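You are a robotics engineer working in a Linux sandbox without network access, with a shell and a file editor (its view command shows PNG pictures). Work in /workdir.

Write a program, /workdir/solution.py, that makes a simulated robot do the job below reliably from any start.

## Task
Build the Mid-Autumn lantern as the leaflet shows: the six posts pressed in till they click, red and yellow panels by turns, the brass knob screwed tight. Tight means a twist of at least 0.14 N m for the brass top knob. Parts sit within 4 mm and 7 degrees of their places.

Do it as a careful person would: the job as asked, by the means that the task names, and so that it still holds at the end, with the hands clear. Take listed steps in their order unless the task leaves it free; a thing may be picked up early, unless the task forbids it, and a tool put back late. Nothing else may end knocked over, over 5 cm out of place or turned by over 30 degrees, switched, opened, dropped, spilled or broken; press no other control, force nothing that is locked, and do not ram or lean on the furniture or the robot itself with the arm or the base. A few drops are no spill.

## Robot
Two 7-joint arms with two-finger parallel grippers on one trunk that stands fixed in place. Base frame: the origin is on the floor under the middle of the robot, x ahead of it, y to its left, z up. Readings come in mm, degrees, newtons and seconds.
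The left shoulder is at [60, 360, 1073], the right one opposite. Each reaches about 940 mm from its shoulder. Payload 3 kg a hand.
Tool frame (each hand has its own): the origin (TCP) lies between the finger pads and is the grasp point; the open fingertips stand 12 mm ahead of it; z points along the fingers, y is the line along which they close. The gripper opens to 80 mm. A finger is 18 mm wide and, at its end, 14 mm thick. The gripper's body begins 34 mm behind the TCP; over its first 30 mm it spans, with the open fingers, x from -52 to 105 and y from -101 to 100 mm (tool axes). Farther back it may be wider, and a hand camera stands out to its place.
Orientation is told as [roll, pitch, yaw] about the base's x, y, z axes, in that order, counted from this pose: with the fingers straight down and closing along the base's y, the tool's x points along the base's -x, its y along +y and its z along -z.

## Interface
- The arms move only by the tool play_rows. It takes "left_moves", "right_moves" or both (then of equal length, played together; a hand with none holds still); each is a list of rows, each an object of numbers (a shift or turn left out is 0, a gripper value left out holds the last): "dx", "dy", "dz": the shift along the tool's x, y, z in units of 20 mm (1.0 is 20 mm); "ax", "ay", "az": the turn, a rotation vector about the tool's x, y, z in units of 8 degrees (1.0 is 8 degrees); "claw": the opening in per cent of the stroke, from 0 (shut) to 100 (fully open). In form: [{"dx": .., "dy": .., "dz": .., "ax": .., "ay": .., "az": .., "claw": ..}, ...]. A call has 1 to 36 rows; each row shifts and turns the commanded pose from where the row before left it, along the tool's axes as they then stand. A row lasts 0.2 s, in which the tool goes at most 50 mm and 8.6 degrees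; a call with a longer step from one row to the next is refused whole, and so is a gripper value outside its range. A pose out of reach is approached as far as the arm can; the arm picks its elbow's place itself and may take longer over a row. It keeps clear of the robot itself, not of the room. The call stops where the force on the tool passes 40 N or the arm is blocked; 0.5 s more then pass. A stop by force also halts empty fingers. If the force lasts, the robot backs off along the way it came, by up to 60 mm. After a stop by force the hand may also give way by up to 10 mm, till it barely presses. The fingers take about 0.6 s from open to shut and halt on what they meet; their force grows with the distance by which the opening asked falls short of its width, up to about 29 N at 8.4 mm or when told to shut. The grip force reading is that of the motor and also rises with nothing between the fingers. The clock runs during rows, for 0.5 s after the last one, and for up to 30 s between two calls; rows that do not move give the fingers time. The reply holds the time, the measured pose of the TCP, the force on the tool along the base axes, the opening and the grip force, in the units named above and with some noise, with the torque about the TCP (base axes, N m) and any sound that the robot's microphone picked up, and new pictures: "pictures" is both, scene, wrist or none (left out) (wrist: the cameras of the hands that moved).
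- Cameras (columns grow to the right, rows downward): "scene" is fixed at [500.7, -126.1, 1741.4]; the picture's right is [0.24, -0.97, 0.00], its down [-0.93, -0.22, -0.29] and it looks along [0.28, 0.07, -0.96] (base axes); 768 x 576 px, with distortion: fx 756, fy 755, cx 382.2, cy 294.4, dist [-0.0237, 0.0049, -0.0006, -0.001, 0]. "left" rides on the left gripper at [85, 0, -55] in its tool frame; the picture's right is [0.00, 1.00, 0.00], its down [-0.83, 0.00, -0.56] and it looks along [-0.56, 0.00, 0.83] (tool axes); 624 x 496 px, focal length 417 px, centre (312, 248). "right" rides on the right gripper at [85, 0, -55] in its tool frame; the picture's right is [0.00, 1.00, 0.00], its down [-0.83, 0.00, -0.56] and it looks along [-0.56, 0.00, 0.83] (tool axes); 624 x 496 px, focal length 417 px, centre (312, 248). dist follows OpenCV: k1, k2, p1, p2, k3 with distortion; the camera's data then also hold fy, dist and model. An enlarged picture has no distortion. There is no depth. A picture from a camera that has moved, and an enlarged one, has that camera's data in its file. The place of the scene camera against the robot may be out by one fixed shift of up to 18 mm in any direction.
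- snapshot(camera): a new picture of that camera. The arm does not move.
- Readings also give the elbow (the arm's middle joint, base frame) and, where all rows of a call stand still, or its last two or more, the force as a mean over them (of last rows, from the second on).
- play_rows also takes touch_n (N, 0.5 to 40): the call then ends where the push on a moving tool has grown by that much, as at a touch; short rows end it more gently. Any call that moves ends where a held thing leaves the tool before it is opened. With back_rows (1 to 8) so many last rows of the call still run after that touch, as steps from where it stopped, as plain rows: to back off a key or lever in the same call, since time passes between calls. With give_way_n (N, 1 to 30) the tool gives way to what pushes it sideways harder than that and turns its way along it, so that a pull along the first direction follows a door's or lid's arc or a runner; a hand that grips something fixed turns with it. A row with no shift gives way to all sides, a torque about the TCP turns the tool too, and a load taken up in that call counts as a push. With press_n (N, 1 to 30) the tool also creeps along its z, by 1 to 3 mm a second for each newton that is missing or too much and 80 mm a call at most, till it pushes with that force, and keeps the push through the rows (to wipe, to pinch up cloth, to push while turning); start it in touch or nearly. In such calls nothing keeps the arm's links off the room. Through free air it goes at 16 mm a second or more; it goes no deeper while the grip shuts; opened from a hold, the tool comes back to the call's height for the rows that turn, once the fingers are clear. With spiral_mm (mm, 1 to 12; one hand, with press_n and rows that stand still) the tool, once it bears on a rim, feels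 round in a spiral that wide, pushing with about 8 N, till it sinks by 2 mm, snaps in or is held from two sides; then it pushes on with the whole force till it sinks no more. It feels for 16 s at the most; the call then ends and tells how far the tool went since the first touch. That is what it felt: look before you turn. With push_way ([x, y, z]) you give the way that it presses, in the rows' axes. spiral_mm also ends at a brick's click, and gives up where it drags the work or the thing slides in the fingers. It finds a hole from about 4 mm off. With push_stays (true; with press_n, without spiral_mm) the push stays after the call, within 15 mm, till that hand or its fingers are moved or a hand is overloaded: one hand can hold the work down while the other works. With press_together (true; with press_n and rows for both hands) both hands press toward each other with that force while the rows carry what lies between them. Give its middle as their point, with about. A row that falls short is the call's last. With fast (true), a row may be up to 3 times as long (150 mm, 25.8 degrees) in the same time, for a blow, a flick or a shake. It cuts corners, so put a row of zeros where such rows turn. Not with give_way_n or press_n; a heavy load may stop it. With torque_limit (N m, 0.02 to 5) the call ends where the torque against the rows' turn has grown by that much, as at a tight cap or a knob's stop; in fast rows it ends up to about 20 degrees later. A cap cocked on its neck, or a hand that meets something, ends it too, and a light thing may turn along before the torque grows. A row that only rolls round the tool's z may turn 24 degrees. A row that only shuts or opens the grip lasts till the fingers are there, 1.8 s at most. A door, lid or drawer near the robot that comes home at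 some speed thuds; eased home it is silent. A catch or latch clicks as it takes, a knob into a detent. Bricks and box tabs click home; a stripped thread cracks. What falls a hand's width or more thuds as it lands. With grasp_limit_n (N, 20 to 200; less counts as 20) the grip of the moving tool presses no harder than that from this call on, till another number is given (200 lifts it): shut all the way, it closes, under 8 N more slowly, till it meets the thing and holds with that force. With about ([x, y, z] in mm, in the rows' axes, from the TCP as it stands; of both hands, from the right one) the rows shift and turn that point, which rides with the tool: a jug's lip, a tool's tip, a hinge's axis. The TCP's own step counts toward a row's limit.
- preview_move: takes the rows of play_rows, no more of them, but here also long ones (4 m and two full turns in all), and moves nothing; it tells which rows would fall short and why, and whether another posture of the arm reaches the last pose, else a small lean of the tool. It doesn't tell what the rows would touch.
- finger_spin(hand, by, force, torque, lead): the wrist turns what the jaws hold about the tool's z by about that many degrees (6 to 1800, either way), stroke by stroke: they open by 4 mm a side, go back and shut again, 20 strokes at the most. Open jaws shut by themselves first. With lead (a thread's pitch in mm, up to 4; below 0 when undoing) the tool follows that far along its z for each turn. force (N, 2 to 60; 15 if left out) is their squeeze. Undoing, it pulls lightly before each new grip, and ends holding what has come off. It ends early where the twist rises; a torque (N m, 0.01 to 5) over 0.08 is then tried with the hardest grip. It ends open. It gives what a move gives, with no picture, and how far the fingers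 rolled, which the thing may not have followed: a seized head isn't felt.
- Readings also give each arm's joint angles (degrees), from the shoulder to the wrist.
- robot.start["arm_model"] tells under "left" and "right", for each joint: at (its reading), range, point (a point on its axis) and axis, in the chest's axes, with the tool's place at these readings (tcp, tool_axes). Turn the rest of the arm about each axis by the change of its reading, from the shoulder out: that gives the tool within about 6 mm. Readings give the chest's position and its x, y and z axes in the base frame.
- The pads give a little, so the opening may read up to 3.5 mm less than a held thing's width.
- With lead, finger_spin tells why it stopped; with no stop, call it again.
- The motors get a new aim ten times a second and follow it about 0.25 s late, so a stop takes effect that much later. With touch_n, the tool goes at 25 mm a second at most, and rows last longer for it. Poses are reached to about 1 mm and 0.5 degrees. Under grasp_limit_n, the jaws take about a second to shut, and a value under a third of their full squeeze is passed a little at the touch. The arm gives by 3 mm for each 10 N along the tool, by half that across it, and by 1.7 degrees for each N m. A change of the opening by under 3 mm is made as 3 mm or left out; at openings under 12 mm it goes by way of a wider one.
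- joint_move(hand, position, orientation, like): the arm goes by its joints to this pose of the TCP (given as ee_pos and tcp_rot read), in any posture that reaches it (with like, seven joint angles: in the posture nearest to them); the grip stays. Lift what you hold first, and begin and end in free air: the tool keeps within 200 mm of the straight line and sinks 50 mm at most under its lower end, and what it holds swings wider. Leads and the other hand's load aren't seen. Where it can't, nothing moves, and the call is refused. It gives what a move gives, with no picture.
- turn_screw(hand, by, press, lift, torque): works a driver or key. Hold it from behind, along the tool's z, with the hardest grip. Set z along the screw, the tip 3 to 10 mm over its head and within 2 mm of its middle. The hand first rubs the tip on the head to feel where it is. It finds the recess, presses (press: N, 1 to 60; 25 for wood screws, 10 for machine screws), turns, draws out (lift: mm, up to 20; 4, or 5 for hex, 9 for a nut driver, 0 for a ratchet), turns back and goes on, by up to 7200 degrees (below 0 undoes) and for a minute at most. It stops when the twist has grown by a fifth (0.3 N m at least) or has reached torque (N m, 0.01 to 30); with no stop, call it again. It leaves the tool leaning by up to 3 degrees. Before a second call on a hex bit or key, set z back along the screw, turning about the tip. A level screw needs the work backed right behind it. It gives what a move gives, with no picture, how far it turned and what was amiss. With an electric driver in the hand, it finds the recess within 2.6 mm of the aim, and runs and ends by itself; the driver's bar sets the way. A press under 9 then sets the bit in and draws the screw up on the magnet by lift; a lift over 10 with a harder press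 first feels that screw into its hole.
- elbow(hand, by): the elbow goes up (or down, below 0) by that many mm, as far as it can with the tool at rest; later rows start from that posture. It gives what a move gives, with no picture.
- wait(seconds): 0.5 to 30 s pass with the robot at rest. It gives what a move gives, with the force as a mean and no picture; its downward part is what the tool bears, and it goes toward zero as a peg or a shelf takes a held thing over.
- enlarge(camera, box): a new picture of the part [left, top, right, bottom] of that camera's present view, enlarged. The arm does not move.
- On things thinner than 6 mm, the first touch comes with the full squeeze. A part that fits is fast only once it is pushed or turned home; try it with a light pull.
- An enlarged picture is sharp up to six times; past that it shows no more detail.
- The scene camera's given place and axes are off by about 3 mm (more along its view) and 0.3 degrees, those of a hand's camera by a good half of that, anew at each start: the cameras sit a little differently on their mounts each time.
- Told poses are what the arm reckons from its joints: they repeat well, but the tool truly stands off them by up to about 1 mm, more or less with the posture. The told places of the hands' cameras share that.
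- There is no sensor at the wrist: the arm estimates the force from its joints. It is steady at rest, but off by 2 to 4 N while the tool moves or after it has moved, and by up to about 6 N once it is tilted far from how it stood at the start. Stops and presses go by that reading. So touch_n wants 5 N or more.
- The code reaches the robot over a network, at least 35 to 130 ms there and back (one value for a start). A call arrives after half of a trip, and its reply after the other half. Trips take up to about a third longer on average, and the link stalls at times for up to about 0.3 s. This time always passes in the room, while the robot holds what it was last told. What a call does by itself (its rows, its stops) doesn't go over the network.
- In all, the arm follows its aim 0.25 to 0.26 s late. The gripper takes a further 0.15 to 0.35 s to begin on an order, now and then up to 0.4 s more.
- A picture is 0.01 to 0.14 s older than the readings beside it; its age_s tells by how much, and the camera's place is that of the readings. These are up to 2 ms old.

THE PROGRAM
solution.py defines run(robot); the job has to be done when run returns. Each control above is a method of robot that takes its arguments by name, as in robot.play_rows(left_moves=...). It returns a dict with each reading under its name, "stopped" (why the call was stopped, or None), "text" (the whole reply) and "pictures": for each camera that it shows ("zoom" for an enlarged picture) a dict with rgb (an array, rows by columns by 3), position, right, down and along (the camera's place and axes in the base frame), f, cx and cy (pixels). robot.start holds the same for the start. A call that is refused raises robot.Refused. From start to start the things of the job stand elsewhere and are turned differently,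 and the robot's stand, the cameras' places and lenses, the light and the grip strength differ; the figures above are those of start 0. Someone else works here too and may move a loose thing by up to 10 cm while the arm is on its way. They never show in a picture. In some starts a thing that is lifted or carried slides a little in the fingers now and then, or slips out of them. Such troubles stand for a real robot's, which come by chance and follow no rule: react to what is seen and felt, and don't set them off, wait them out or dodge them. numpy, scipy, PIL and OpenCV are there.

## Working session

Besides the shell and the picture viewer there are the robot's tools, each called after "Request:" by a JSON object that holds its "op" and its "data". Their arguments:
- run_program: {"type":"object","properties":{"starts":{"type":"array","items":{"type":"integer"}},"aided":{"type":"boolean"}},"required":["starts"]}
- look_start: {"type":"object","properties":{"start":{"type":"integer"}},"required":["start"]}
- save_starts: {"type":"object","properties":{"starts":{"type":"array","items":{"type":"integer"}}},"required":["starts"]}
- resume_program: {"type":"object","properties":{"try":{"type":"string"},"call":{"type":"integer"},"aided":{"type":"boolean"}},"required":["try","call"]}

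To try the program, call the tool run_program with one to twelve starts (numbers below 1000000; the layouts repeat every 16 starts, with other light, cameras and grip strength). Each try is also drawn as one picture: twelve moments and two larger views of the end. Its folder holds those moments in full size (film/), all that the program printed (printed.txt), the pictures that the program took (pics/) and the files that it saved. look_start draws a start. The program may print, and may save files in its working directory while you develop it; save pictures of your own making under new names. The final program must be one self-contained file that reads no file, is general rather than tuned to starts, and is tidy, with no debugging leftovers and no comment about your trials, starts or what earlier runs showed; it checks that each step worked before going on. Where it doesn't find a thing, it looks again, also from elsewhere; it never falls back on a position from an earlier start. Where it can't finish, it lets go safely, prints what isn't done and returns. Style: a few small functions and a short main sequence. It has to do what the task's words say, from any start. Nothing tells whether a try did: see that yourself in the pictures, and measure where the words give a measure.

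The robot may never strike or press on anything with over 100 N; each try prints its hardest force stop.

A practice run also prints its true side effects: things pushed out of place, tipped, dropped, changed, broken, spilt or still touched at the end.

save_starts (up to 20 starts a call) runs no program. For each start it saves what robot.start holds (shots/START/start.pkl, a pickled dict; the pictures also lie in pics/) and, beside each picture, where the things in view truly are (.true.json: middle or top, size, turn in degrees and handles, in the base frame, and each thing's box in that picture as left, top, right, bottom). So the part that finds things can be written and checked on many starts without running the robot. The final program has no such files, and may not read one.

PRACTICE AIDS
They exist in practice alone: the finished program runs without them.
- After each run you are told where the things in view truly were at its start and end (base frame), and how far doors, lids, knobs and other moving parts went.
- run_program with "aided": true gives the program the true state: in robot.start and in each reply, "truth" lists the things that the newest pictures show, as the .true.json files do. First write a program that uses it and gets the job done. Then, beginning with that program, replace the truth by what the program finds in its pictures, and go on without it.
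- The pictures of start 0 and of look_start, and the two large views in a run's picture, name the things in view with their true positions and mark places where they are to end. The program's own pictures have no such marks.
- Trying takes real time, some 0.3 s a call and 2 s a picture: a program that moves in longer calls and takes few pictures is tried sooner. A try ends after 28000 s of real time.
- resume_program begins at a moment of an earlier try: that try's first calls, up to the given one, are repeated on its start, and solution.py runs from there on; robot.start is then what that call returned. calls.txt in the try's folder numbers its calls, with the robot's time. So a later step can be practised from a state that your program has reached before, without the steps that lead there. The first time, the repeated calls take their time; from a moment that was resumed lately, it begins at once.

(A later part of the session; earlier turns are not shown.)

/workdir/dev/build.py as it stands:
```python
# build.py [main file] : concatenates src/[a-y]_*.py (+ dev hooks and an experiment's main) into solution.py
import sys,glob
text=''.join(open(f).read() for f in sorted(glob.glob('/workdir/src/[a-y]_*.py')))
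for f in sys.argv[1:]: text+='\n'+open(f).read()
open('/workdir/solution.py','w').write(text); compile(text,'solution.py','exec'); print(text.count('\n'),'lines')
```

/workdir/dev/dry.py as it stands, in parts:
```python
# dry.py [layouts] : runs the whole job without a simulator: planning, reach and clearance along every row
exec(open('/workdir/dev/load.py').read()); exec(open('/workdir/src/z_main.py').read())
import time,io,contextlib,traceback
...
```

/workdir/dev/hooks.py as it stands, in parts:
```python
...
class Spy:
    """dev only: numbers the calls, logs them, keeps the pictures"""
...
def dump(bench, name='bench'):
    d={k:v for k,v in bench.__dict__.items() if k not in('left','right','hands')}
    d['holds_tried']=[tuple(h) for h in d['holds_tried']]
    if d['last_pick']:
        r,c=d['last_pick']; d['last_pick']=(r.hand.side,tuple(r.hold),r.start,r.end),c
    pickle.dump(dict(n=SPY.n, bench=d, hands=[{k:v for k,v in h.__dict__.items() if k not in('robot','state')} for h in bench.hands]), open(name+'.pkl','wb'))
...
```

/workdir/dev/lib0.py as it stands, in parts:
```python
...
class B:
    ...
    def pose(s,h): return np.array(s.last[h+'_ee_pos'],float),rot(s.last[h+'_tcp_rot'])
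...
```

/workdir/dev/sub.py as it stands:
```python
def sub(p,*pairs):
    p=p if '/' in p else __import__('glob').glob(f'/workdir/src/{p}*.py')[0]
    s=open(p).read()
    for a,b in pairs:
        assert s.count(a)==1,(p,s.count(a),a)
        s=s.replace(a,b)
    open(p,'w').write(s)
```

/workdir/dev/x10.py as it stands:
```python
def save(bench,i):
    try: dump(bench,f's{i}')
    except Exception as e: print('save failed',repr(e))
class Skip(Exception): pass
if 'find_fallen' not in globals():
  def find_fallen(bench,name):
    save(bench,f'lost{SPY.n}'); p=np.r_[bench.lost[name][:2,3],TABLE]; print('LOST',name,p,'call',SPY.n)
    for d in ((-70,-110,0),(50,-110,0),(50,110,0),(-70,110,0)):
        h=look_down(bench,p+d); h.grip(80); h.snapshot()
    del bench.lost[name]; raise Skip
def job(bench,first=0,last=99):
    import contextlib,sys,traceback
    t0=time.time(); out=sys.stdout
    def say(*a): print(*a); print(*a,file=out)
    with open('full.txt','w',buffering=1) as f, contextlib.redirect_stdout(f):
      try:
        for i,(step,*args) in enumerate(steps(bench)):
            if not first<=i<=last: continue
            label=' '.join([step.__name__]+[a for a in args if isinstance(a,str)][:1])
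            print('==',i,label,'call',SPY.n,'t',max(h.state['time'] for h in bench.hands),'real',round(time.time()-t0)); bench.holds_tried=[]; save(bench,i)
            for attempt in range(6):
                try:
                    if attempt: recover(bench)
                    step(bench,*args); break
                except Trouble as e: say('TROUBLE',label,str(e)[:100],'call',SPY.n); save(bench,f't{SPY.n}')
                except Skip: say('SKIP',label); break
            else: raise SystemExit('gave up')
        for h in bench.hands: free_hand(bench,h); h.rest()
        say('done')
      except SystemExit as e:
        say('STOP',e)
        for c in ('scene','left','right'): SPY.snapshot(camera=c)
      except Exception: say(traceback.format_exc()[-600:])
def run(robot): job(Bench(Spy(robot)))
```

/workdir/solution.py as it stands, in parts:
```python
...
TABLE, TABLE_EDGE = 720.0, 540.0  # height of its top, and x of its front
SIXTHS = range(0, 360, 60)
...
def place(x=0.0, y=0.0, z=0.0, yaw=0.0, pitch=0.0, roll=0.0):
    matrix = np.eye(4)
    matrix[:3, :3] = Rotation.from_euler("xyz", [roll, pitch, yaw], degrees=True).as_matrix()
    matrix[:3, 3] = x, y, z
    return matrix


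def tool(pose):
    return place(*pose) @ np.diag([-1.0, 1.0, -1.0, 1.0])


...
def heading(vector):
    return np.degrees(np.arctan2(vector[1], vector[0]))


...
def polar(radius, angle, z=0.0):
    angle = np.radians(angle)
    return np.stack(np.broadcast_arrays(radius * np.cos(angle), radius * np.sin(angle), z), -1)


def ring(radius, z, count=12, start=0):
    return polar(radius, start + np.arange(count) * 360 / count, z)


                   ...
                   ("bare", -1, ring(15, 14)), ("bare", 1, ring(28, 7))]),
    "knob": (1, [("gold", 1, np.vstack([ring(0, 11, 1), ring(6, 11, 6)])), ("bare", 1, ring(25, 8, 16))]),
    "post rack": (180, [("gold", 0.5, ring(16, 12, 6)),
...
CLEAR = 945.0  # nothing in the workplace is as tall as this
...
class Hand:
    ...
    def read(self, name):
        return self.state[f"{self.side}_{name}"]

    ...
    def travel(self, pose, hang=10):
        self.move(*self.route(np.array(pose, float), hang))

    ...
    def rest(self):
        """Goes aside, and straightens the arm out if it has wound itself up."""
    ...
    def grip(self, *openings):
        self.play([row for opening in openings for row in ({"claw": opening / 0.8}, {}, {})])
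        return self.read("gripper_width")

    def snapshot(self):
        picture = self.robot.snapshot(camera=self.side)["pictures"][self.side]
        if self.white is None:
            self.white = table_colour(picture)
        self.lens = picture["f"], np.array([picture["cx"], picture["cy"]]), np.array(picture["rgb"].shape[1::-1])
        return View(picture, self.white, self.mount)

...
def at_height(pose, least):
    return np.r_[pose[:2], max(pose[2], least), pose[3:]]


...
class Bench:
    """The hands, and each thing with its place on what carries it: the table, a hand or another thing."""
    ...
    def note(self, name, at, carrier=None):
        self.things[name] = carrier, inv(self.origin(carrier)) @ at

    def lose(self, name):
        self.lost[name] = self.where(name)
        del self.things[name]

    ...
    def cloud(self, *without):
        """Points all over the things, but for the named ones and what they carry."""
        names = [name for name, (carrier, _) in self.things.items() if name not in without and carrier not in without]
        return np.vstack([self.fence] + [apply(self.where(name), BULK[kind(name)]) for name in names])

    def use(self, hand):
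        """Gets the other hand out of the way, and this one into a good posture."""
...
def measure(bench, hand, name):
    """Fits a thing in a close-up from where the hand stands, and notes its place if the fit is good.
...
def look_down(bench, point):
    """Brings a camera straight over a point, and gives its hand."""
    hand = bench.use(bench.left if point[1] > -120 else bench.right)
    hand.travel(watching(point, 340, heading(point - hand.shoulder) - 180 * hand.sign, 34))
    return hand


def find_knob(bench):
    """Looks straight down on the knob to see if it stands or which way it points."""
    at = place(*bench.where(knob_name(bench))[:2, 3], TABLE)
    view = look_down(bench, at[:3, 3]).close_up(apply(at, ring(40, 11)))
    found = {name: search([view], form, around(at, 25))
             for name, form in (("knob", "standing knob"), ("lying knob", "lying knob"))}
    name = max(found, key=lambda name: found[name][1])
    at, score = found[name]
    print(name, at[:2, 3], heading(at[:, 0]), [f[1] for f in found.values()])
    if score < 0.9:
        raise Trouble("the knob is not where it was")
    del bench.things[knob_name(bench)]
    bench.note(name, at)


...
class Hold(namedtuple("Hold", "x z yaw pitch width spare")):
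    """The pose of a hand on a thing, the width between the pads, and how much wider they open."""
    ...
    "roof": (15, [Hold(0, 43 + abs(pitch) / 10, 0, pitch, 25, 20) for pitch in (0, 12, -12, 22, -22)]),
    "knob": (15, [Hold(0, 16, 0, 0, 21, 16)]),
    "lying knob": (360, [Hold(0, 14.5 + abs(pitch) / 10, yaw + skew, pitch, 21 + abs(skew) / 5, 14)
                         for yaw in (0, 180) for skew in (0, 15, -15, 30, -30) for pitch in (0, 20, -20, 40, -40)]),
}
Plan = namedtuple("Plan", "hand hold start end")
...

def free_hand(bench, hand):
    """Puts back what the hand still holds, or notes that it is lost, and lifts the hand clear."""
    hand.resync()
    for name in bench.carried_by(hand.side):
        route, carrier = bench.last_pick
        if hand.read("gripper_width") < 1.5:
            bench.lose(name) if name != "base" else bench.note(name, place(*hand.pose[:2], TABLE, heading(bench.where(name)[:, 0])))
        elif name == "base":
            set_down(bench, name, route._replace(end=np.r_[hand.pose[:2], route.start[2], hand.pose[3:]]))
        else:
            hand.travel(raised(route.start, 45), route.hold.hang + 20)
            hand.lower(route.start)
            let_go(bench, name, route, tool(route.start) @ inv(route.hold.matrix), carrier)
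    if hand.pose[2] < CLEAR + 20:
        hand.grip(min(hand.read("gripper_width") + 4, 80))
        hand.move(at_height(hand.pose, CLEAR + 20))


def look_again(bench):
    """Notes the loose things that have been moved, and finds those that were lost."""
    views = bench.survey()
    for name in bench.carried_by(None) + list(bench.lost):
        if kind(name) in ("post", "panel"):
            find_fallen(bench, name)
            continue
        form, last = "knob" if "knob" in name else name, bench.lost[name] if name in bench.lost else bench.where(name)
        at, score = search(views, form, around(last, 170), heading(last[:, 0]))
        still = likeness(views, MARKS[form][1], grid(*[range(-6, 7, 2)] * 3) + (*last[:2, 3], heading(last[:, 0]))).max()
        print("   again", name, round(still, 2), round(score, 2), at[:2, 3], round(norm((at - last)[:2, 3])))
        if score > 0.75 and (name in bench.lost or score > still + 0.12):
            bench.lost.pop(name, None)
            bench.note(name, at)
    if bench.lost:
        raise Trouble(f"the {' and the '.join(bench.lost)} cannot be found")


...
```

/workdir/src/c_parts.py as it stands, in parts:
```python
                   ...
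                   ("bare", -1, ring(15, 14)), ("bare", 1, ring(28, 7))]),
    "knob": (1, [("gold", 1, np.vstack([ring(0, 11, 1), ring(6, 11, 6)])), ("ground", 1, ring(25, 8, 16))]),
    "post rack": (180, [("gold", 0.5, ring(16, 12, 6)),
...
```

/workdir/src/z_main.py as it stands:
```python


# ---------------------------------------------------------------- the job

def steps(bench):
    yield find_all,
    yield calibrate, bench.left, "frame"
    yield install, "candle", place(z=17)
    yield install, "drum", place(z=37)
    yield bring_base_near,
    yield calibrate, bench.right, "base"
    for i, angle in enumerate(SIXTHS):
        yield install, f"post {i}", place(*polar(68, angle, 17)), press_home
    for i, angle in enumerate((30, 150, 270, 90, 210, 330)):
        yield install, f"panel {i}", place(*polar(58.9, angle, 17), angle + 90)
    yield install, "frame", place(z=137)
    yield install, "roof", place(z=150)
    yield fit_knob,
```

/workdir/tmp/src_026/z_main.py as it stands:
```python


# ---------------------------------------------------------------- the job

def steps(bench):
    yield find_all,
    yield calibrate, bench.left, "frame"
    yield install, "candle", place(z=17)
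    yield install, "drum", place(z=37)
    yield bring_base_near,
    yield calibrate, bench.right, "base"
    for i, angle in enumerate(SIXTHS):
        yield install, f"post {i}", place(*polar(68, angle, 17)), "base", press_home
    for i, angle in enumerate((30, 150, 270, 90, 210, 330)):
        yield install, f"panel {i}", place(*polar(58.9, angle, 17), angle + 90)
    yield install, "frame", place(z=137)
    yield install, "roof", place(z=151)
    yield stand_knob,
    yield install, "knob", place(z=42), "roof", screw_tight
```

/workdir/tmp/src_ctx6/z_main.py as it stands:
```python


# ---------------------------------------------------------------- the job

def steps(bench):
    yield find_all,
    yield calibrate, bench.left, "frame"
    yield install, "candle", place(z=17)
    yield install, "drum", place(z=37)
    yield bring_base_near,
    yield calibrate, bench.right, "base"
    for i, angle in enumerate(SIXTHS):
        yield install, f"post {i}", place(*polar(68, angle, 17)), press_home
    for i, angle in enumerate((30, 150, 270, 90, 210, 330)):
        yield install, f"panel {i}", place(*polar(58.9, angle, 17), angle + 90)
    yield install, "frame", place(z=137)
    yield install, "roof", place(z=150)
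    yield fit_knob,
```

```bash
cd /workdir && cat > tmp/ed.py <<'E'
exec(open('dev/sub.py').read())
sub('c_',('''("ground", 1, ring(25, 8, 16))]),''','''("bare", 1, ring(25, 8, 16))]),'''))
sub('e_',('''    if score < 0.9:''','''    if score < 0.93:'''))
sub('f_carry',('''    "knob": (15, [Hold(0, 16, 0, 0, 21, 16)]),''','''    "knob": (15, [Hold(0, 16, 0, 0, 21, 16), Hold(0, 22, 0, 0, 21.2, 16)]),'''),
('''[Hold(0, 14.5 + abs(pitch) / 10, yaw + skew, pitch, 21 + abs(skew) / 5, 14)
                         for yaw in (0, 180) for skew in (0, 15, -15, 30, -30) for pitch in (0, 20, -20, 40, -40)]),''',
'''[Hold(0, 14.5 + abs(pitch) / 10, yaw + skew, pitch, 21 + abs(skew) / 5, 14)
                         for yaw in (0, 180) for skew in (0, 15, -15, 30, -30) for pitch in (0, 20, -20, 40, -40)]
                   + [Hold(0, 21, yaw, 0, 21.5, 10) for yaw in (0, 180)]),'''))
sub('h_',('''def look_again(bench):''','''def find_fallen(bench, name):
    """Looks if a post or panel has dropped back into its rack."""
    (hand, hold, start, _), rack = bench.last_pick
    bench.use(hand).travel(at_height(start, CLEAR + 10))
    bench.note(name, tool(start) @ inv(hold.matrix), rack)
    del bench.lost[name]
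    if (measure(bench, hand, name) or 0) < 0.5:
        bench.lose(name)


def look_again(bench):'''),
('''heading(last[:, 0]))
        still''','''heading(last[:, 0]), bench.cloud(name))
        still'''))
open('src/z_main.py','w').write('''

# ---------------------------------------------------------------- the job

def steps(bench):
    """The steps in the leaflet's order: what each one is, the function that does it, and its arguments."""
    yield "find the parts", find_all
    yield "check the left camera", calibrate, bench.left, "frame"
    yield "put on the candle", install, "candle", place(z=17)
    yield "put on the drum", install, "drum", place(z=37)
    yield "bring the base within reach", bring_base_near
    yield "check the right camera", calibrate, bench.right, "base"
    for i, angle in enumerate(SIXTHS):
        yield f"press in post {i + 1}", install, f"post {i}", place(*polar(68, angle, 17)), press_home
    for i, angle in enumerate((30, 150, 270, 90, 210, 330)):
        yield f"slide in panel {i + 1}", install, f"panel {i}", place(*polar(58.9, angle, 17), angle + 90)
    yield "put on the frame", install, "frame", place(z=137)
    yield "put on the roof", install, "roof", place(z=150)
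    yield "screw the knob tight", fit_knob


def persist(bench, title, step, *arguments):
    """Tries a step, and after a trouble puts things right and tries it again. Tells if it worked."""
    bench.holds_tried = []
    for attempt in range(6):
        try:
            if attempt:
                recover(bench)
            step(bench, *arguments)
            return True
        except (Trouble, bench.left.robot.Refused) as trouble:
            print(f"Could not {title}: {trouble}.")
    return False


def withdraw(bench):
    """Lets go, and takes both hands out of the way."""
    for hand, action in itertools.product(bench.hands, (put_back, lift_clear, lambda _, hand: hand.rest())):
        try:
            action(bench, hand)
        except (Trouble, hand.robot.Refused) as trouble:
            print(f"While withdrawing: {trouble}.")


def run(robot):
    bench = Bench(robot)
    to_do = list(steps(bench))
    while to_do and persist(bench, *to_do[0]):
        del to_do[0]
    withdraw(bench)
    print(f"Not done: {', '.join(step[0] for step in to_do)}." if to_do else "The lantern is built.")
''')
sub('h_',('''def free_hand(bench, hand):
    """Puts back what the hand still holds, or notes that it is lost, and lifts the hand clear."""''','''def put_back(bench, hand):
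    """Puts back what the hand still holds, or notes that it is lost."""'''),
('''    if hand.pose[2] < CLEAR + 20:''','''

def lift_clear(bench, hand):
    if hand.pose[2] < CLEAR + 20:'''),
('''        free_hand(bench, hand)
''','''        put_back(bench, hand)
        lift_clear(bench, hand)
'''))
open('dev/x10.py','w').write('''
def save(bench,i):
    try: dump(bench,f's{i}')
    except Exception as e: print('save failed',repr(e))
class Skip(Exception): pass
_find_fallen=find_fallen
def find_fallen(bench,name):
    p=np.r_[bench.lost[name][:2,3],TABLE]; _find_fallen(bench,name)
    if name not in bench.lost: return
    save(bench,f'lost{SPY.n}'); say('LOST',name,p,'call',SPY.n)
    for d in ((-70,-110,0),(50,-110,0),(50,110,0),(-70,110,0)):
        h=look_down(bench,p+d); h.grip(80); h.snapshot()
    del bench.lost[name]; raise Skip
import contextlib,sys,traceback,builtins
OUT=sys.stdout; FIRST=0; LAST=99; START=None
def say(*a): builtins.print(*a); builtins.print(*a,file=OUT)
def print(*a):
    if str(a[0]).startswith(('Could not','Not done','The lantern','While')): say(a[0][:150],'call',SPY.n)
    else: builtins.print(*a)
_persist,_recover,_run,_Bench=persist,recover,run,Bench
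def recover(bench): save(bench,f't{SPY.n}'); _recover(bench)
def persist(bench,title,*a):
    i=[s[0] for s in steps(bench)].index(title)
    if not FIRST<=i<=LAST: return True
    print('==',i,title,'call',SPY.n,'t',max(h.state['time'] for h in bench.hands)); save(bench,i)
    try: return _persist(bench,title,*a)
    except Skip: say('SKIP',title); return True
def job(bench):
    globals()['Bench']=lambda robot: bench
    with open('full.txt','w',buffering=1) as f, contextlib.redirect_stdout(f):
        try: _run(SPY)
        except Exception: say(traceback.format_exc()[-600:])
def run(robot): job(Bench(Spy(robot)))
''')
open('dev/final.py','w').write('''# final.py : builds the clean solution.py (no development prints)
import glob,re
parts=[open(f).read() for f in sorted(glob.glob('/workdir/src/[a-y]_*.py'))]
text=re.sub(r'(?m)^ *print\\(.*\\n','',''.join(parts))+open('/workdir/src/z_main.py').read()
open('/workdir/solution.py','w').write(text); compile(text,'solution.py','exec'); print(text.count('\\n'),'lines; longest',max(map(len,text.splitlines())))
''')
E
python tmp/ed.py && python dev/final.py && python dev/build.py dev/hooks.py src/z_main.py dev/x10.py; python -m pyflakes solution.py 2>&1 | head
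```

```text
1210 lines; longest 132
1315 lines
python3.13: No module named pyflakes
```

Request:
{"op": "run_program", "data": {"starts": [68,69,70,71,72,73,74,75,76,77,78,79], "aided": true}}

```text
start 68: the program ran to its end; ended at 1271 s after 732 calls; force stops 0; side effects: none; picture: runs/036_start68/film.png
truly, at the start (base frame, mm): lantern base middle [815.0, -23.0, 822.0], turned -92.0 degrees; red silk panel middle [676.0, -141.0, 790.0], turned -19.0 degrees; yellow silk panel middle [640.0, -247.0, 790.0], turned -19.0 degrees; red silk panel middle [665.0, -175.0, 790.0], turned -19.0 degrees; shadow drum middle [655.0, 227.0, 759.0], turned -7.0 degrees; yellow silk panel middle [628.0, -283.0, 790.0], turned -19.0 degrees; red silk panel middle [653.0, -211.0, 790.0], turned -19.0 degrees; yellow silk panel middle [615.0, -321.0, 790.0], turned -19.0 degrees; green lantern roof middle [805.0, 195.0, 741.0], turned -90.0 degrees; electric candle middle [783.0, 384.0, 762.0], turned -22.0 degrees; six-sided top frame middle [628.0, 50.0, 727.0], turned 6.0 degrees; bamboo post middle [863.0, -195.0, 797.0], turned -11.0 degrees; bamboo post middle [855.0, -237.0, 797.0], turned -11.0 degrees; bamboo post middle [847.0, -278.0, 797.0], turned -11.0 degrees; bamboo post middle [839.0, -319.0, 797.0], turned -11.0 degrees; bamboo post middle [832.0, -360.0, 797.0], turned -11.0 degrees
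truly, at the end (base frame, mm): lantern base middle [634.0, -2.0, 822.0], turned 38.0 degrees; red silk panel middle [656.0, 56.0, 794.0], turned -22.0 degrees; shadow drum middle [633.0, -2.0, 797.0], turned -143.0 degrees; yellow silk panel middle [614.0, -54.0, 794.0], turned 158.0 degrees; red silk panel middle [572.0, -12.0, 794.0], turned 98.0 degrees; yellow silk panel middle [594.0, 46.0, 794.0], turned 38.0 degrees; green lantern roof middle [633.0, -2.0, 891.0], turned -167.0 degrees; electric candle middle [633.0, -3.0, 778.0], turned 36.0 degrees; six-sided top frame middle [633.0, -2.0, 863.0], turned 98.0 degrees; bamboo post middle [624.0, 65.0, 802.0], turned -171.0 degrees; bamboo post middle [644.0, -69.0, 802.0], turned 23.0 degrees; bamboo post middle [581.0, -44.0, 802.0], turned 143.0 degrees; bamboo post middle [571.0, 23.0, 802.0], turned 83.0 degrees; brass top knob middle [634.0, -2.0, 928.0], turned 142.0 degrees; toffee middle [612.0, -540.0, 728.0], turned -90.0 degrees; black lead middle [632.0, 512.0, 723.0]
Could not screw the knob tight: the knob does not stand up. call 549
Could not screw the knob tight: it is not between the fingers. call 575
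The lantern is built. call 732

start 69: the program ran to its end; ended at 1270 s after 739 calls; force stops 0; side effects: none; picture: runs/036_start69/film.png
truly, at the start (base frame, mm): lantern base middle [802.0, 35.0, 822.0], turned -86.0 degrees; red silk panel middle [636.0, -138.0, 790.0], turned 0.0 degrees; yellow silk panel middle [635.0, -250.0, 790.0], turned 0.0 degrees; red silk panel middle [635.0, -174.0, 790.0], turned 0.0 degrees; shadow drum middle [747.0, 374.0, 759.0], turned -13.0 degrees; yellow silk panel middle [635.0, -288.0, 790.0], turned 0.0 degrees; red silk panel middle [635.0, -212.0, 790.0], turned 0.0 degrees; yellow silk panel middle [635.0, -328.0, 790.0], turned 0.0 degrees; green lantern roof middle [805.0, 245.0, 741.0], turned -90.0 degrees; electric candle middle [632.0, 411.0, 762.0], turned -35.0 degrees; six-sided top frame middle [635.0, 139.0, 727.0], turned 92.0 degrees; bamboo post middle [750.0, -140.0, 797.0], turned 30.0 degrees; bamboo post middle [771.0, -176.0, 797.0], turned 30.0 degrees; bamboo post middle [792.0, -212.0, 797.0], turned 30.0 degrees; bamboo post middle [813.0, -249.0, 797.0], turned 30.0 degrees; bamboo post middle [834.0, -285.0, 797.0], turned 30.0 degrees
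truly, at the end (base frame, mm): lantern base middle [634.0, -13.0, 822.0], turned 43.0 degrees; red silk panel middle [595.0, 27.0, 794.0], turned 43.0 degrees; shadow drum middle [634.0, -12.0, 797.0], turned 80.0 degrees; yellow silk panel middle [651.0, 47.0, 794.0], turned 163.0 degrees; red silk panel middle [619.0, -66.0, 794.0], turned 163.0 degrees; yellow silk panel middle [573.0, -28.0, 794.0], turned 103.0 degrees; green lantern roof middle [633.0, -13.0, 891.0], turned 11.0 degrees; six-sided top frame middle [634.0, -13.0, 863.0], turned 164.0 degrees; bamboo post middle [683.0, 34.0, 802.0], turned 104.0 degrees; bamboo post middle [649.0, -79.0, 802.0], turned -2.0 degrees; bamboo post middle [584.0, -60.0, 802.0], turned -106.0 degrees; bamboo post middle [569.0, 7.0, 802.0], turned 178.0 degrees; bamboo post middle [618.0, 53.0, 802.0], turned -106.0 degrees; brass top knob middle [634.0, -13.0, 928.0], turned 14.0 degrees; toffee middle [612.0, -490.0, 728.0], turned -90.0 degrees; black lead middle [632.0, 562.0, 723.0]
Could not slide in panel 1: it does not go into its place. call 356
Could not put on the frame: the fingers met something on the way down. call 532
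The lantern is built. call 739

start 70: the program ran to its end; ended at 1216 s after 715 calls; force stops 0; side effects: none; picture: runs/036_start70/film.png
truly, at the start (base frame, mm): lantern base middle [818.0, -138.0, 822.0], turned -92.0 degrees; red silk panel middle [687.0, -274.0, 790.0], turned -18.0 degrees; yellow silk panel middle [653.0, -380.0, 790.0], turned -18.0 degrees; red silk panel middle [676.0, -308.0, 790.0], turned -18.0 degrees; shadow drum middle [612.0, 216.0, 759.0], turned 99.0 degrees; yellow silk panel middle [641.0, -416.0, 790.0], turned -18.0 degrees; red silk panel middle [664.0, -344.0, 790.0], turned -18.0 degrees; yellow silk panel middle [628.0, -454.0, 790.0], turned -18.0 degrees; green lantern roof middle [805.0, 95.0, 741.0], turned -90.0 degrees; electric candle middle [618.0, 82.0, 762.0], turned 127.0 degrees; six-sided top frame middle [652.0, -44.0, 727.0], turned -90.0 degrees; bamboo post middle [792.0, -267.0, 797.0], turned 0.0 degrees; bamboo post middle [792.0, -309.0, 797.0], turned 0.0 degrees; bamboo post middle [792.0, -351.0, 797.0], turned 0.0 degrees; bamboo post middle [792.0, -393.0, 797.0], turned 0.0 degrees; bamboo post middle [792.0, -435.0, 797.0], turned 0.0 degrees
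truly, at the end (base frame, mm): lantern base middle [638.0, -99.0, 822.0], turned 58.0 degrees; yellow silk panel middle [685.0, -127.0, 794.0], turned 58.0 degrees; red silk panel middle [636.0, -154.0, 794.0], turned 178.0 degrees; yellow silk panel middle [583.0, -128.0, 794.0], turned 118.0 degrees; green lantern roof middle [638.0, -98.0, 891.0], turned 24.0 degrees; electric candle middle [637.0, -99.0, 778.0], turned -55.0 degrees; six-sided top frame middle [637.0, -99.0, 863.0], turned -122.0 degrees; bamboo post middle [670.0, -159.0, 802.0], turned 73.0 degrees; bamboo post middle [602.0, -157.0, 802.0], turned 73.0 degrees; bamboo post middle [570.0, -97.0, 802.0], turned 73.0 degrees; brass top knob middle [638.0, -99.0, 928.0], turned 8.0 degrees; black lead middle [632.0, 412.0, 723.0]; panel rack middle [659.0, -361.0, 736.0], turned -108.0 degrees; toffee middle [612.0, -640.0, 728.0], turned -90.0 degrees; black plug middle [720.0, 458.0, 725.0], turned -90.0 degrees; yellow plug middle [723.0, 517.0, 726.0], turned -90.0 degrees
Could not bring the base within reach: the left arm did not get there: stopped in row 4 (left hand): the held thing left the tool; the commanded pose  call 144
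The lantern is built. call 715

start 71: the program ran to its end; ended at 169 s after 106 calls; force stops 0; side effects: none; picture: runs/036_start71/film.png
truly, at the start (base frame, mm): lantern base middle [822.0, -95.0, 822.0], turned -85.0 degrees; red silk panel middle [667.0, -301.0, 790.0], turned 17.0 degrees; yellow silk panel middle [699.0, -408.0, 790.0], turned 17.0 degrees; red silk panel middle [677.0, -335.0, 790.0], turned 17.0 degrees; shadow drum middle [718.0, 284.0, 759.0], turned 148.0 degrees; yellow silk panel middle [710.0, -445.0, 790.0], turned 17.0 degrees; red silk panel middle [688.0, -372.0, 790.0], turned 17.0 degrees; yellow silk panel middle [721.0, -483.0, 790.0], turned 17.0 degrees; green lantern roof middle [805.0, 145.0, 741.0], turned -90.0 degrees; electric candle middle [586.0, 184.0, 762.0], turned 128.0 degrees; six-sided top frame middle [631.0, 47.0, 727.0], turned -86.0 degrees; bamboo post middle [841.0, -221.0, 797.0], turned 0.0 degrees; bamboo post middle [842.0, -263.0, 797.0], turned 0.0 degrees; bamboo post middle [842.0, -305.0, 797.0], turned 0.0 degrees; bamboo post middle [842.0, -347.0, 797.0], turned 0.0 degrees; bamboo post middle [843.0, -389.0, 797.0], turned 0.0 degrees
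truly, at the end (base frame, mm): lantern base middle [822.0, -95.0, 822.0], turned -85.0 degrees; red silk panel middle [667.0, -301.0, 790.0], turned 17.0 degrees; yellow silk panel middle [699.0, -408.0, 790.0], turned 17.0 degrees; red silk panel middle [677.0, -335.0, 790.0], turned 17.0 degrees; shadow drum middle [718.0, 284.0, 759.0], turned 148.0 degrees; yellow silk panel middle [710.0, -445.0, 790.0], turned 17.0 degrees; red silk panel middle [688.0, -372.0, 790.0], turned 17.0 degrees; yellow silk panel middle [721.0, -483.0, 790.0], turned 17.0 degrees; green lantern roof middle [805.0, 145.0, 741.0], turned -90.0 degrees; electric candle middle [693.0, 63.0, 737.0], turned -67.0 degrees; six-sided top frame middle [631.0, 47.0, 727.0], turned -86.0 degrees; bamboo post middle [841.0, -221.0, 797.0], turned 0.0 degrees; bamboo post middle [842.0, -263.0, 797.0], turned 0.0 degrees; bamboo post middle [842.0, -305.0, 797.0], turned 0.0 degrees; bamboo post middle [842.0, -347.0, 797.0], turned 0.0 degrees; bamboo post middle [843.0, -389.0, 797.0], turned 0.0 degrees
Could not put on the candle: the left arm did not get there: stopped in row 6 (left hand): the held thing left the tool; the commanded pose is now the call 33
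Could not put on the candle: the candle cannot be found. call 47
Could not put on the candle: the candle cannot be found. call 61
Could not put on the candle: the candle cannot be found. call 76
Could not put on the candle: the candle cannot be found. call 90
Could not put on the candle: the candle cannot be found. call 104
Not done: put on the candle, put on the drum, bring the base within reach, check the right camera, press in post 1, press in post 2, press in post 3,  call 106

start 72: the program ran to its end; ended at 1060 s after 595 calls; force stops 0; side effects: none; picture: runs/036_start72/film.png
truly, at the start (base frame, mm): lantern base middle [821.0, -21.0, 822.0], turned -85.0 degrees; red silk panel middle [667.0, -126.0, 790.0], turned 5.0 degrees; yellow silk panel middle [677.0, -238.0, 790.0], turned 5.0 degrees; red silk panel middle [670.0, -162.0, 790.0], turned 5.0 degrees; shadow drum middle [741.0, 347.0, 759.0], turned 46.0 degrees; yellow silk panel middle [680.0, -275.0, 790.0], turned 5.0 degrees; red silk panel middle [673.0, -200.0, 790.0], turned 5.0 degrees; yellow silk panel middle [683.0, -315.0, 790.0], turned 5.0 degrees; green lantern roof middle [790.0, 192.0, 741.0], turned -83.0 degrees; electric candle middle [617.0, 229.0, 762.0], turned 157.0 degrees; six-sided top frame middle [610.0, 50.0, 727.0], turned 93.0 degrees; bamboo post middle [767.0, -213.0, 797.0], turned 8.0 degrees; bamboo post middle [773.0, -255.0, 797.0], turned 8.0 degrees; bamboo post middle [779.0, -296.0, 797.0], turned 8.0 degrees; bamboo post middle [785.0, -338.0, 797.0], turned 8.0 degrees; bamboo post middle [792.0, -380.0, 797.0], turned 8.0 degrees
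truly, at the end (base frame, mm): lantern base middle [635.0, 0.0, 822.0], turned -73.0 degrees; yellow silk panel middle [579.0, -18.0, 794.0], turned -73.0 degrees; shadow drum middle [635.0, 0.0, 797.0], turned 21.0 degrees; yellow silk panel middle [649.0, 57.0, 794.0], turned -13.0 degrees; red silk panel middle [595.0, 38.0, 794.0], turned 47.0 degrees; green lantern roof middle [635.0, 1.0, 891.0], turned -98.0 degrees; six-sided top frame middle [636.0, -1.0, 863.0], turned -73.0 degrees; bamboo post middle [569.0, 15.0, 802.0], turned -58.0 degrees; bamboo post middle [616.0, 65.0, 802.0], turned -58.0 degrees; bamboo post middle [682.0, 50.0, 802.0], turned -58.0 degrees; brass top knob middle [608.0, 378.0, 731.0], turned 155.0 degrees; toffee middle [612.0, -540.0, 728.0], turned -90.0 degrees; black lead middle [632.0, 512.0, 723.0]; nougat middle [696.0, -540.0, 728.0], turned -90.0 degrees; black plug middle [721.0, 466.0, 726.0], turned -90.0 degrees; black plug middle [720.0, 558.0, 725.0], turned -90.0 degrees
Could not screw the knob tight: the knob is not where it was. call 508
Could not screw the knob tight: the knob is not where it was. call 527
Could not screw the knob tight: the knob is not where it was. call 543
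Could not screw the knob tight: the knob is not where it was. call 559
Could not screw the knob tight: the knob is not where it was. call 576
Could not screw the knob tight: the knob is not where it was. call 593
Not done: screw the knob tight. call 595

start 73: the program ran to its end; ended at 1153 s after 660 calls; force stops 0; side effects: none; picture: runs/036_start73/film.png
truly, at the start (base frame, mm): lantern base middle [820.0, -20.0, 822.0], turned -89.0 degrees; red silk panel middle [664.0, -170.0, 790.0], turned -7.0 degrees; yellow silk panel middle [649.0, -281.0, 790.0], turned -7.0 degrees; red silk panel middle [659.0, -205.0, 790.0], turned -7.0 degrees; shadow drum middle [639.0, 410.0, 759.0], turned 101.0 degrees; yellow silk panel middle [644.0, -318.0, 790.0], turned -7.0 degrees; red silk panel middle [654.0, -243.0, 790.0], turned -7.0 degrees; yellow silk panel middle [639.0, -358.0, 790.0], turned -7.0 degrees; green lantern roof middle [805.0, 195.0, 741.0], turned -90.0 degrees; electric candle middle [693.0, 316.0, 762.0], turned 148.0 degrees; six-sided top frame middle [655.0, 75.0, 727.0], turned -90.0 degrees; bamboo post middle [762.0, -216.0, 797.0], turned 22.0 degrees; bamboo post middle [778.0, -255.0, 797.0], turned 22.0 degrees; bamboo post middle [793.0, -294.0, 797.0], turned 22.0 degrees; bamboo post middle [809.0, -333.0, 797.0], turned 22.0 degrees; bamboo post middle [825.0, -372.0, 797.0], turned 22.0 degrees
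truly, at the end (base frame, mm): lantern base middle [636.0, -42.0, 822.0], turned -91.0 degrees; yellow silk panel middle [668.0, 12.0, 794.0], turned -31.0 degrees; shadow drum middle [637.0, -41.0, 797.0], turned 41.0 degrees; green lantern roof middle [636.0, -42.0, 891.0], turned -104.0 degrees; electric candle middle [636.0, -42.0, 778.0], turned -105.0 degrees; six-sided top frame middle [636.0, -41.0, 863.0], turned -151.0 degrees; bamboo post middle [635.0, -110.0, 802.0], turned -30.0 degrees; bamboo post middle [695.0, -8.0, 802.0], turned 60.0 degrees; brass top knob middle [636.0, -42.0, 928.0], turned -167.0 degrees; toffee middle [612.0, -540.0, 728.0], turned -90.0 degrees; black lead middle [632.0, 512.0, 723.0]; nougat middle [696.0, -540.0, 728.0], turned -90.0 degrees; black plug middle [721.0, 466.0, 726.0], turned -90.0 degrees; panel rack middle [652.0, -261.0, 736.0], turned -97.0 degrees; black plug middle [720.0, 558.0, 725.0], turned -90.0 degrees
The lantern is built. call 660

start 74: the program ran to its end; ended at 1086 s after 647 calls; force stops 0; side effects: none; picture: runs/036_start74/film.png
truly, at the start (base frame, mm): lantern base middle [822.0, -39.0, 822.0], turned -91.0 degrees; red silk panel middle [649.0, -221.0, 790.0], turned 18.0 degrees; yellow silk panel middle [684.0, -327.0, 790.0], turned 18.0 degrees; red silk panel middle [660.0, -255.0, 790.0], turned 18.0 degrees; shadow drum middle [714.0, 381.0, 759.0], turned -73.0 degrees; yellow silk panel middle [695.0, -363.0, 790.0], turned 18.0 degrees; red silk panel middle [672.0, -291.0, 790.0], turned 18.0 degrees; yellow silk panel middle [708.0, -401.0, 790.0], turned 18.0 degrees; green lantern roof middle [805.0, 195.0, 741.0], turned -90.0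 degrees; electric candle middle [624.0, 165.0, 762.0], turned 69.0 degrees; six-sided top frame middle [643.0, 35.0, 727.0], turned -82.0 degrees; bamboo post middle [822.0, -179.0, 797.0], turned 2.0 degrees; bamboo post middle [823.0, -221.0, 797.0], turned 2.0 degrees; bamboo post middle [824.0, -263.0, 797.0], turned 2.0 degrees; bamboo post middle [825.0, -305.0, 797.0], turned 2.0 degrees; bamboo post middle [826.0, -347.0, 797.0], turned 2.0 degrees
truly, at the end (base frame, mm): lantern base middle [638.0, -90.0, 822.0], turned -1.0 degrees; yellow silk panel middle [637.0, -153.0, 794.0], turned -1.0 degrees; shadow drum middle [638.0, -90.0, 797.0], turned -25.0 degrees; yellow silk panel middle [590.0, -62.0, 794.0], turned 59.0 degrees; red silk panel middle [590.0, -118.0, 794.0], turned 119.0 degrees; green lantern roof middle [638.0, -91.0, 891.0], turned -28.0 degrees; electric candle middle [638.0, -90.0, 778.0], turned -88.0 degrees; six-sided top frame middle [637.0, -90.0, 863.0], turned -1.0 degrees; bamboo post middle [671.0, -150.0, 802.0], turned 89.0 degrees; bamboo post middle [603.0, -149.0, 802.0], turned 14.0 degrees; bamboo post middle [570.0, -89.0, 802.0], turned 14.0 degrees; toffee middle [612.0, -540.0, 728.0], turned -90.0 degrees; black lead middle [632.0, 512.0, 723.0]; nougat middle [696.0, -540.0, 728.0], turned -90.0 degrees; panel rack middle [677.0, -308.0, 736.0], turned -72.0 degrees; black plug middle [721.0, 466.0, 726.0], turned -90.0 degrees
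The lantern is built. call 647

start 75: the program ran to its end; ended at 178 s after 106 calls; force stops 0; side effects: none; picture: runs/036_start75/film.png
truly, at the start (base frame, mm): lantern base middle [816.0, -74.0, 822.0], turned -90.0 degrees; red silk panel middle [683.0, -251.0, 790.0], turned -10.0 degrees; yellow silk panel middle [664.0, -362.0, 790.0], turned -10.0 degrees; red silk panel middle [677.0, -287.0, 790.0], turned -10.0 degrees; shadow drum middle [666.0, 279.0, 759.0], turned 52.0 degrees; yellow silk panel middle [658.0, -399.0, 790.0], turned -10.0 degrees; red silk panel middle [671.0, -324.0, 790.0], turned -10.0 degrees; yellow silk panel middle [651.0, -439.0, 790.0], turned -10.0 degrees; green lantern roof middle [805.0, 145.0, 741.0], turned -90.0 degrees; electric candle middle [662.0, 142.0, 762.0], turned -82.0 degrees; six-sided top frame middle [652.0, 19.0, 727.0], turned -88.0 degrees; bamboo post middle [786.0, -250.0, 797.0], turned 8.0 degrees; bamboo post middle [791.0, -292.0, 797.0], turned 8.0 degrees; bamboo post middle [797.0, -334.0, 797.0], turned 8.0 degrees; bamboo post middle [802.0, -375.0, 797.0], turned 8.0 degrees; bamboo post middle [808.0, -417.0, 797.0], turned 8.0 degrees
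truly, at the end (base frame, mm): lantern base middle [816.0, -74.0, 822.0], turned -90.0 degrees; red silk panel middle [683.0, -251.0, 790.0], turned -10.0 degrees; yellow silk panel middle [664.0, -362.0, 790.0], turned -10.0 degrees; red silk panel middle [677.0, -287.0, 790.0], turned -10.0 degrees; shadow drum middle [666.0, 279.0, 759.0], turned 52.0 degrees; yellow silk panel middle [658.0, -399.0, 790.0], turned -10.0 degrees; red silk panel middle [671.0, -324.0, 790.0], turned -10.0 degrees; yellow silk panel middle [651.0, -439.0, 790.0], turned -10.0 degrees; green lantern roof middle [805.0, 145.0, 741.0], turned -90.0 degrees; electric candle middle [568.0, 112.0, 733.0], turned 72.0 degrees; six-sided top frame middle [652.0, 19.0, 727.0], turned -88.0 degrees; bamboo post middle [786.0, -250.0, 797.0], turned 8.0 degrees; bamboo post middle [791.0, -292.0, 797.0], turned 8.0 degrees; bamboo post middle [797.0, -334.0, 797.0], turned 8.0 degrees; bamboo post middle [802.0, -375.0, 797.0], turned 8.0 degrees; bamboo post middle [808.0, -417.0, 797.0], turned 8.0 degrees
Could not put on the candle: the left arm did not get there: stopped in row 5 (left hand): the held thing left the tool; the commanded pose is now the call 33
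Could not put on the candle: the candle cannot be found. call 47
Could not put on the candle: the candle cannot be found. call 61
Could not put on the candle: the candle cannot be found. call 75
Could not put on the candle: the candle cannot be found. call 89
Could not put on the candle: the candle cannot be found. call 104
Not done: put on the candle, put on the drum, bring the base within reach, check the right camera, press in post 1, press in post 2, press in post 3,  call 106

start 76: the program ran to its end; ended at 1167 s after 670 calls; force stops 0; side effects: none; picture: runs/036_start76/film.png
truly, at the start (base frame, mm): lantern base middle [797.0, 20.0, 822.0], turned -89.0 degrees; red silk panel middle [601.0, -121.0, 790.0], turned -2.0 degrees; yellow silk panel middle [597.0, -233.0, 790.0], turned -2.0 degrees; red silk panel middle [600.0, -157.0, 790.0], turned -2.0 degrees; shadow drum middle [628.0, 359.0, 759.0], turned 5.0 degrees; yellow silk panel middle [595.0, -271.0, 790.0], turned -2.0 degrees; red silk panel middle [599.0, -195.0, 790.0], turned -2.0 degrees; yellow silk panel middle [594.0, -311.0, 790.0], turned -2.0 degrees; green lantern roof middle [805.0, 245.0, 741.0], turned -90.0 degrees; electric candle middle [784.0, 406.0, 762.0], turned 96.0 degrees; six-sided top frame middle [626.0, 141.0, 727.0], turned -97.0 degrees; bamboo post middle [747.0, -154.0, 797.0], turned 9.0 degrees; bamboo post middle [753.0, -195.0, 797.0], turned 9.0 degrees; bamboo post middle [759.0, -237.0, 797.0], turned 9.0 degrees; bamboo post middle [766.0, -278.0, 797.0], turned 9.0 degrees; bamboo post middle [772.0, -320.0, 797.0], turned 9.0 degrees
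truly, at the end (base frame, mm): lantern base middle [636.0, 0.0, 822.0], turned 112.0 degrees; red silk panel middle [585.0, -21.0, 794.0], turned -68.0 degrees; yellow silk panel middle [629.0, -55.0, 794.0], turned -8.0 degrees; red silk panel middle [680.0, -34.0, 794.0], turned -128.0 degrees; shadow drum middle [635.0, 0.0, 797.0], turned -19.0 degrees; yellow silk panel middle [694.0, 24.0, 794.0], turned -68.0 degrees; yellow silk panel middle [586.0, 38.0, 794.0], turned 52.0 degrees; green lantern roof middle [635.0, 1.0, 891.0], turned 84.0 degrees; electric candle middle [636.0, 0.0, 778.0], turned -103.0 degrees; six-sided top frame middle [636.0, 1.0, 863.0], turned -128.0 degrees; bamboo post middle [703.0, -10.0, 802.0], turned 127.0 degrees; bamboo post middle [661.0, -63.0, 802.0], turned 127.0 degrees; bamboo post middle [594.0, -54.0, 802.0], turned 127.0 degrees; bamboo post middle [569.0, 9.0, 802.0], turned 157.0 degrees; toffee middle [612.0, -490.0, 728.0], turned -90.0 degrees; black lead middle [632.0, 562.0, 723.0]
The lantern is built. call 670

start 77: the program ran to its end; ended at 575 s after 330 calls; force stops 0; side effects: none; picture: runs/036_start77/film.png
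truly, at the start (base frame, mm): lantern base middle [819.0, -35.0, 822.0], turned -88.0 degrees; red silk panel middle [658.0, -117.0, 790.0], turned 3.0 degrees; yellow silk panel middle [664.0, -229.0, 790.0], turned 3.0 degrees; red silk panel middle [660.0, -153.0, 790.0], turned 3.0 degrees; shadow drum middle [723.0, 336.0, 759.0], turned 1.0 degrees; yellow silk panel middle [665.0, -267.0, 790.0], turned 3.0 degrees; red silk panel middle [662.0, -191.0, 790.0], turned 3.0 degrees; yellow silk panel middle [667.0, -307.0, 790.0], turned 3.0 degrees; green lantern roof middle [805.0, 195.0, 741.0], turned -90.0 degrees; electric candle middle [668.0, 238.0, 762.0], turned -3.0 degrees; six-sided top frame middle [637.0, 107.0, 727.0], turned -98.0 degrees; bamboo post middle [768.0, -162.0, 797.0], turned 1.0 degrees; bamboo post middle [769.0, -204.0, 797.0], turned 1.0 degrees; bamboo post middle [769.0, -246.0, 797.0], turned 1.0 degrees; bamboo post middle [770.0, -288.0, 797.0], turned 1.0 degrees; bamboo post middle [771.0, -330.0, 797.0], turned 1.0 degrees
truly, at the end (base frame, mm): lantern base middle [638.0, 9.0, 822.0], turned -71.0 degrees; red silk panel middle [657.0, -118.0, 790.0], turned 3.0 degrees; yellow silk panel middle [664.0, -229.0, 790.0], turned 3.0 degrees; red silk panel middle [660.0, -153.0, 790.0], turned 3.0 degrees; shadow drum middle [638.0, 9.0, 797.0], turned -27.0 degrees; yellow silk panel middle [665.0, -267.0, 790.0], turned 3.0 degrees; red silk panel middle [662.0, -191.0, 790.0], turned 3.0 degrees; yellow silk panel middle [667.0, -307.0, 790.0], turned 3.0 degrees; green lantern roof middle [805.0, 195.0, 741.0], turned -90.0 degrees; electric candle middle [637.0, 8.0, 778.0], turned 156.0 degrees; six-sided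 top frame middle [630.0, 201.0, 727.0], turned 90.0 degrees; bamboo post middle [768.0, -162.0, 797.0], turned 1.0 degrees; bamboo post middle [769.0, -204.0, 797.0], turned 1.0 degrees; bamboo post middle [769.0, -246.0, 797.0], turned 1.0 degrees; bamboo post middle [770.0, -279.0, 797.0], turned 0.0 degrees; bamboo post middle [763.0, -305.0, 800.0], turned -74.0 degrees
Could not bring the base within reach: the left arm did not get there: stopped in row 4 (left hand): the held thing left the tool; the commanded pose  call 110
Could not press in post 2: the right arm did not get there: stopped in row 4 (right hand): the held thing left the tool; the commanded pose is now the call 185
LOST post 1 [ 770.3  -328.66  720.  ] call 201
SKIP press in post 2
Could not press in post 3: the post is not where it should be. call 217
Could not press in post 3: the post is not where it should be. call 237
Could not press in post 3: the post is not where it should be. call 257
Could not press in post 3: the fingers met something on the way down. call 282
Could not press in post 3: the post is not where it should be. call 302
Could not press in post 3: the fingers met something on the way down. call 326
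Not done: press in post 3, press in post 4, press in post 5, press in post 6, slide in panel 1, slide in panel 2, slide in panel 3, slide in panel 4,  call 330

start 78: the program ran to its end; ended at 1260 s after 688 calls; force stops 0; side effects: none; picture: runs/036_start78/film.png
truly, at the start (base frame, mm): lantern base middle [802.0, -133.0, 822.0], turned -77.0 degrees; red silk panel middle [647.0, -321.0, 790.0], turned 24.0 degrees; yellow silk panel middle [692.0, -423.0, 790.0], turned 24.0 degrees; red silk panel middle [661.0, -353.0, 790.0], turned 24.0 degrees; shadow drum middle [717.0, 260.0, 759.0], turned -53.0 degrees; yellow silk panel middle [708.0, -457.0, 790.0], turned 24.0 degrees; red silk panel middle [677.0, -388.0, 790.0], turned 24.0 degrees; yellow silk panel middle [724.0, -494.0, 790.0], turned 24.0 degrees; green lantern roof middle [794.0, 113.0, 741.0], turned -89.0 degrees; electric candle middle [603.0, 127.0, 762.0], turned -150.0 degrees; six-sided top frame middle [617.0, -48.0, 727.0], turned 86.0 degrees; bamboo post middle [834.0, -278.0, 797.0], turned -1.0 degrees; bamboo post middle [834.0, -320.0, 797.0], turned -1.0 degrees; bamboo post middle [833.0, -362.0, 797.0], turned -1.0 degrees; bamboo post middle [832.0, -404.0, 797.0], turned -1.0 degrees; bamboo post middle [832.0, -446.0, 797.0], turned -1.0 degrees
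truly, at the end (base frame, mm): lantern base middle [633.0, -102.0, 822.0], turned 25.0 degrees; red silk panel middle [607.0, -46.0, 794.0], turned -155.0 degrees; yellow silk panel middle [657.0, -152.0, 794.0], turned -155.0 degrees; red silk panel middle [598.0, -154.0, 794.0], turned 145.0 degrees; yellow silk panel middle [571.0, -97.0, 794.0], turned 85.0 degrees; green lantern roof middle [633.0, -103.0, 891.0], turned -8.0 degrees; six-sided top frame middle [633.0, -102.0, 863.0], turned -35.0 degrees; bamboo post middle [689.0, -141.0, 802.0], turned 145.0 degrees; bamboo post middle [627.0, -170.0, 802.0], turned 55.0 degrees; bamboo post middle [571.0, -131.0, 802.0], turned 70.0 degrees; bamboo post middle [577.0, -63.0, 802.0], turned 100.0 degrees; brass top knob middle [633.0, -102.0, 928.0], turned 98.0 degrees; black lead middle [632.0, 412.0, 723.0]; panel rack middle [694.0, -412.0, 736.0], turned -62.0 degrees; toffee middle [612.0, -640.0, 728.0], turned -90.0 degrees; black plug middle [720.0, 458.0, 725.0], turned -90.0 degrees
Could not bring the base within reach: it is not between the fingers. call 107
The lantern is built. call 688

start 79: the program ran to its end; ended at 1245 s after 699 calls; force stops 0; side effects: none; picture: runs/036_start79/film.png
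truly, at the start (base frame, mm): lantern base middle [792.0, -46.0, 822.0], turned -85.0 degrees; red silk panel middle [684.0, -181.0, 790.0], turned -11.0 degrees; yellow silk panel middle [662.0, -290.0, 790.0], turned -11.0 degrees; red silk panel middle [677.0, -216.0, 790.0], turned -11.0 degrees; shadow drum middle [701.0, 400.0, 759.0], turned 46.0 degrees; yellow silk panel middle [655.0, -328.0, 790.0], turned -11.0 degrees; red silk panel middle [670.0, -253.0, 790.0], turned -11.0 degrees; yellow silk panel middle [647.0, -367.0, 790.0], turned -11.0 degrees; green lantern roof middle [805.0, 195.0, 741.0], turned -90.0 degrees; electric candle middle [593.0, 334.0, 762.0], turned -112.0 degrees; six-sided top frame middle [608.0, 165.0, 727.0], turned -165.0 degrees; bamboo post middle [848.0, -177.0, 797.0], turned 5.0 degrees; bamboo post middle [851.0, -218.0, 797.0], turned 5.0 degrees; bamboo post middle [855.0, -260.0, 797.0], turned 5.0 degrees; bamboo post middle [858.0, -302.0, 797.0], turned 5.0 degrees; bamboo post middle [862.0, -344.0, 797.0], turned 5.0 degrees
truly, at the end (base frame, mm): lantern base middle [636.0, -48.0, 822.0], turned 70.0 degrees; yellow silk panel middle [691.0, -266.0, 754.0], turned -144.0 degrees; red silk panel middle [647.0, -110.0, 794.0], turned 10.0 degrees; shadow drum middle [636.0, -48.0, 797.0], turned 60.0 degrees; red silk panel middle [681.0, -11.0, 794.0], turned 130.0 degrees; yellow silk panel middle [588.0, -88.0, 794.0], turned 130.0 degrees; green lantern roof middle [635.0, -49.0, 891.0], turned 41.0 degrees; electric candle middle [636.0, -49.0, 778.0], turned 109.0 degrees; six-sided top frame middle [635.0, -48.0, 863.0], turned -110.0 degrees; bamboo post middle [703.0, -37.0, 802.0],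 turned -155.0 degrees; bamboo post middle [679.0, -101.0, 802.0], turned 114.0 degrees; bamboo post middle [612.0, -112.0, 802.0], turned 115.0 degrees; bamboo post middle [569.0, -60.0, 802.0], turned 70.0 degrees; brass top knob middle [636.0, -48.0, 928.0], turned -12.0 degrees; toffee middle [612.0, -540.0, 728.0], turned -90.0 degrees; black lead middle [632.0, 512.0, 723.0]
Could not slide in panel 5: the right arm did not get there: stopped in row 19 (right hand): the held thing left the tool; the commanded pose is now t call 398
LOST panel 4 [ 619.08 -190.75  720.  ] call 414
SKIP slide in panel 5
Could not put on the frame: the left arm did not get there: stopped in row 4 (left hand): the held thing left the tool; the commanded pose is now the  call 466
The lantern is built. call 699
```

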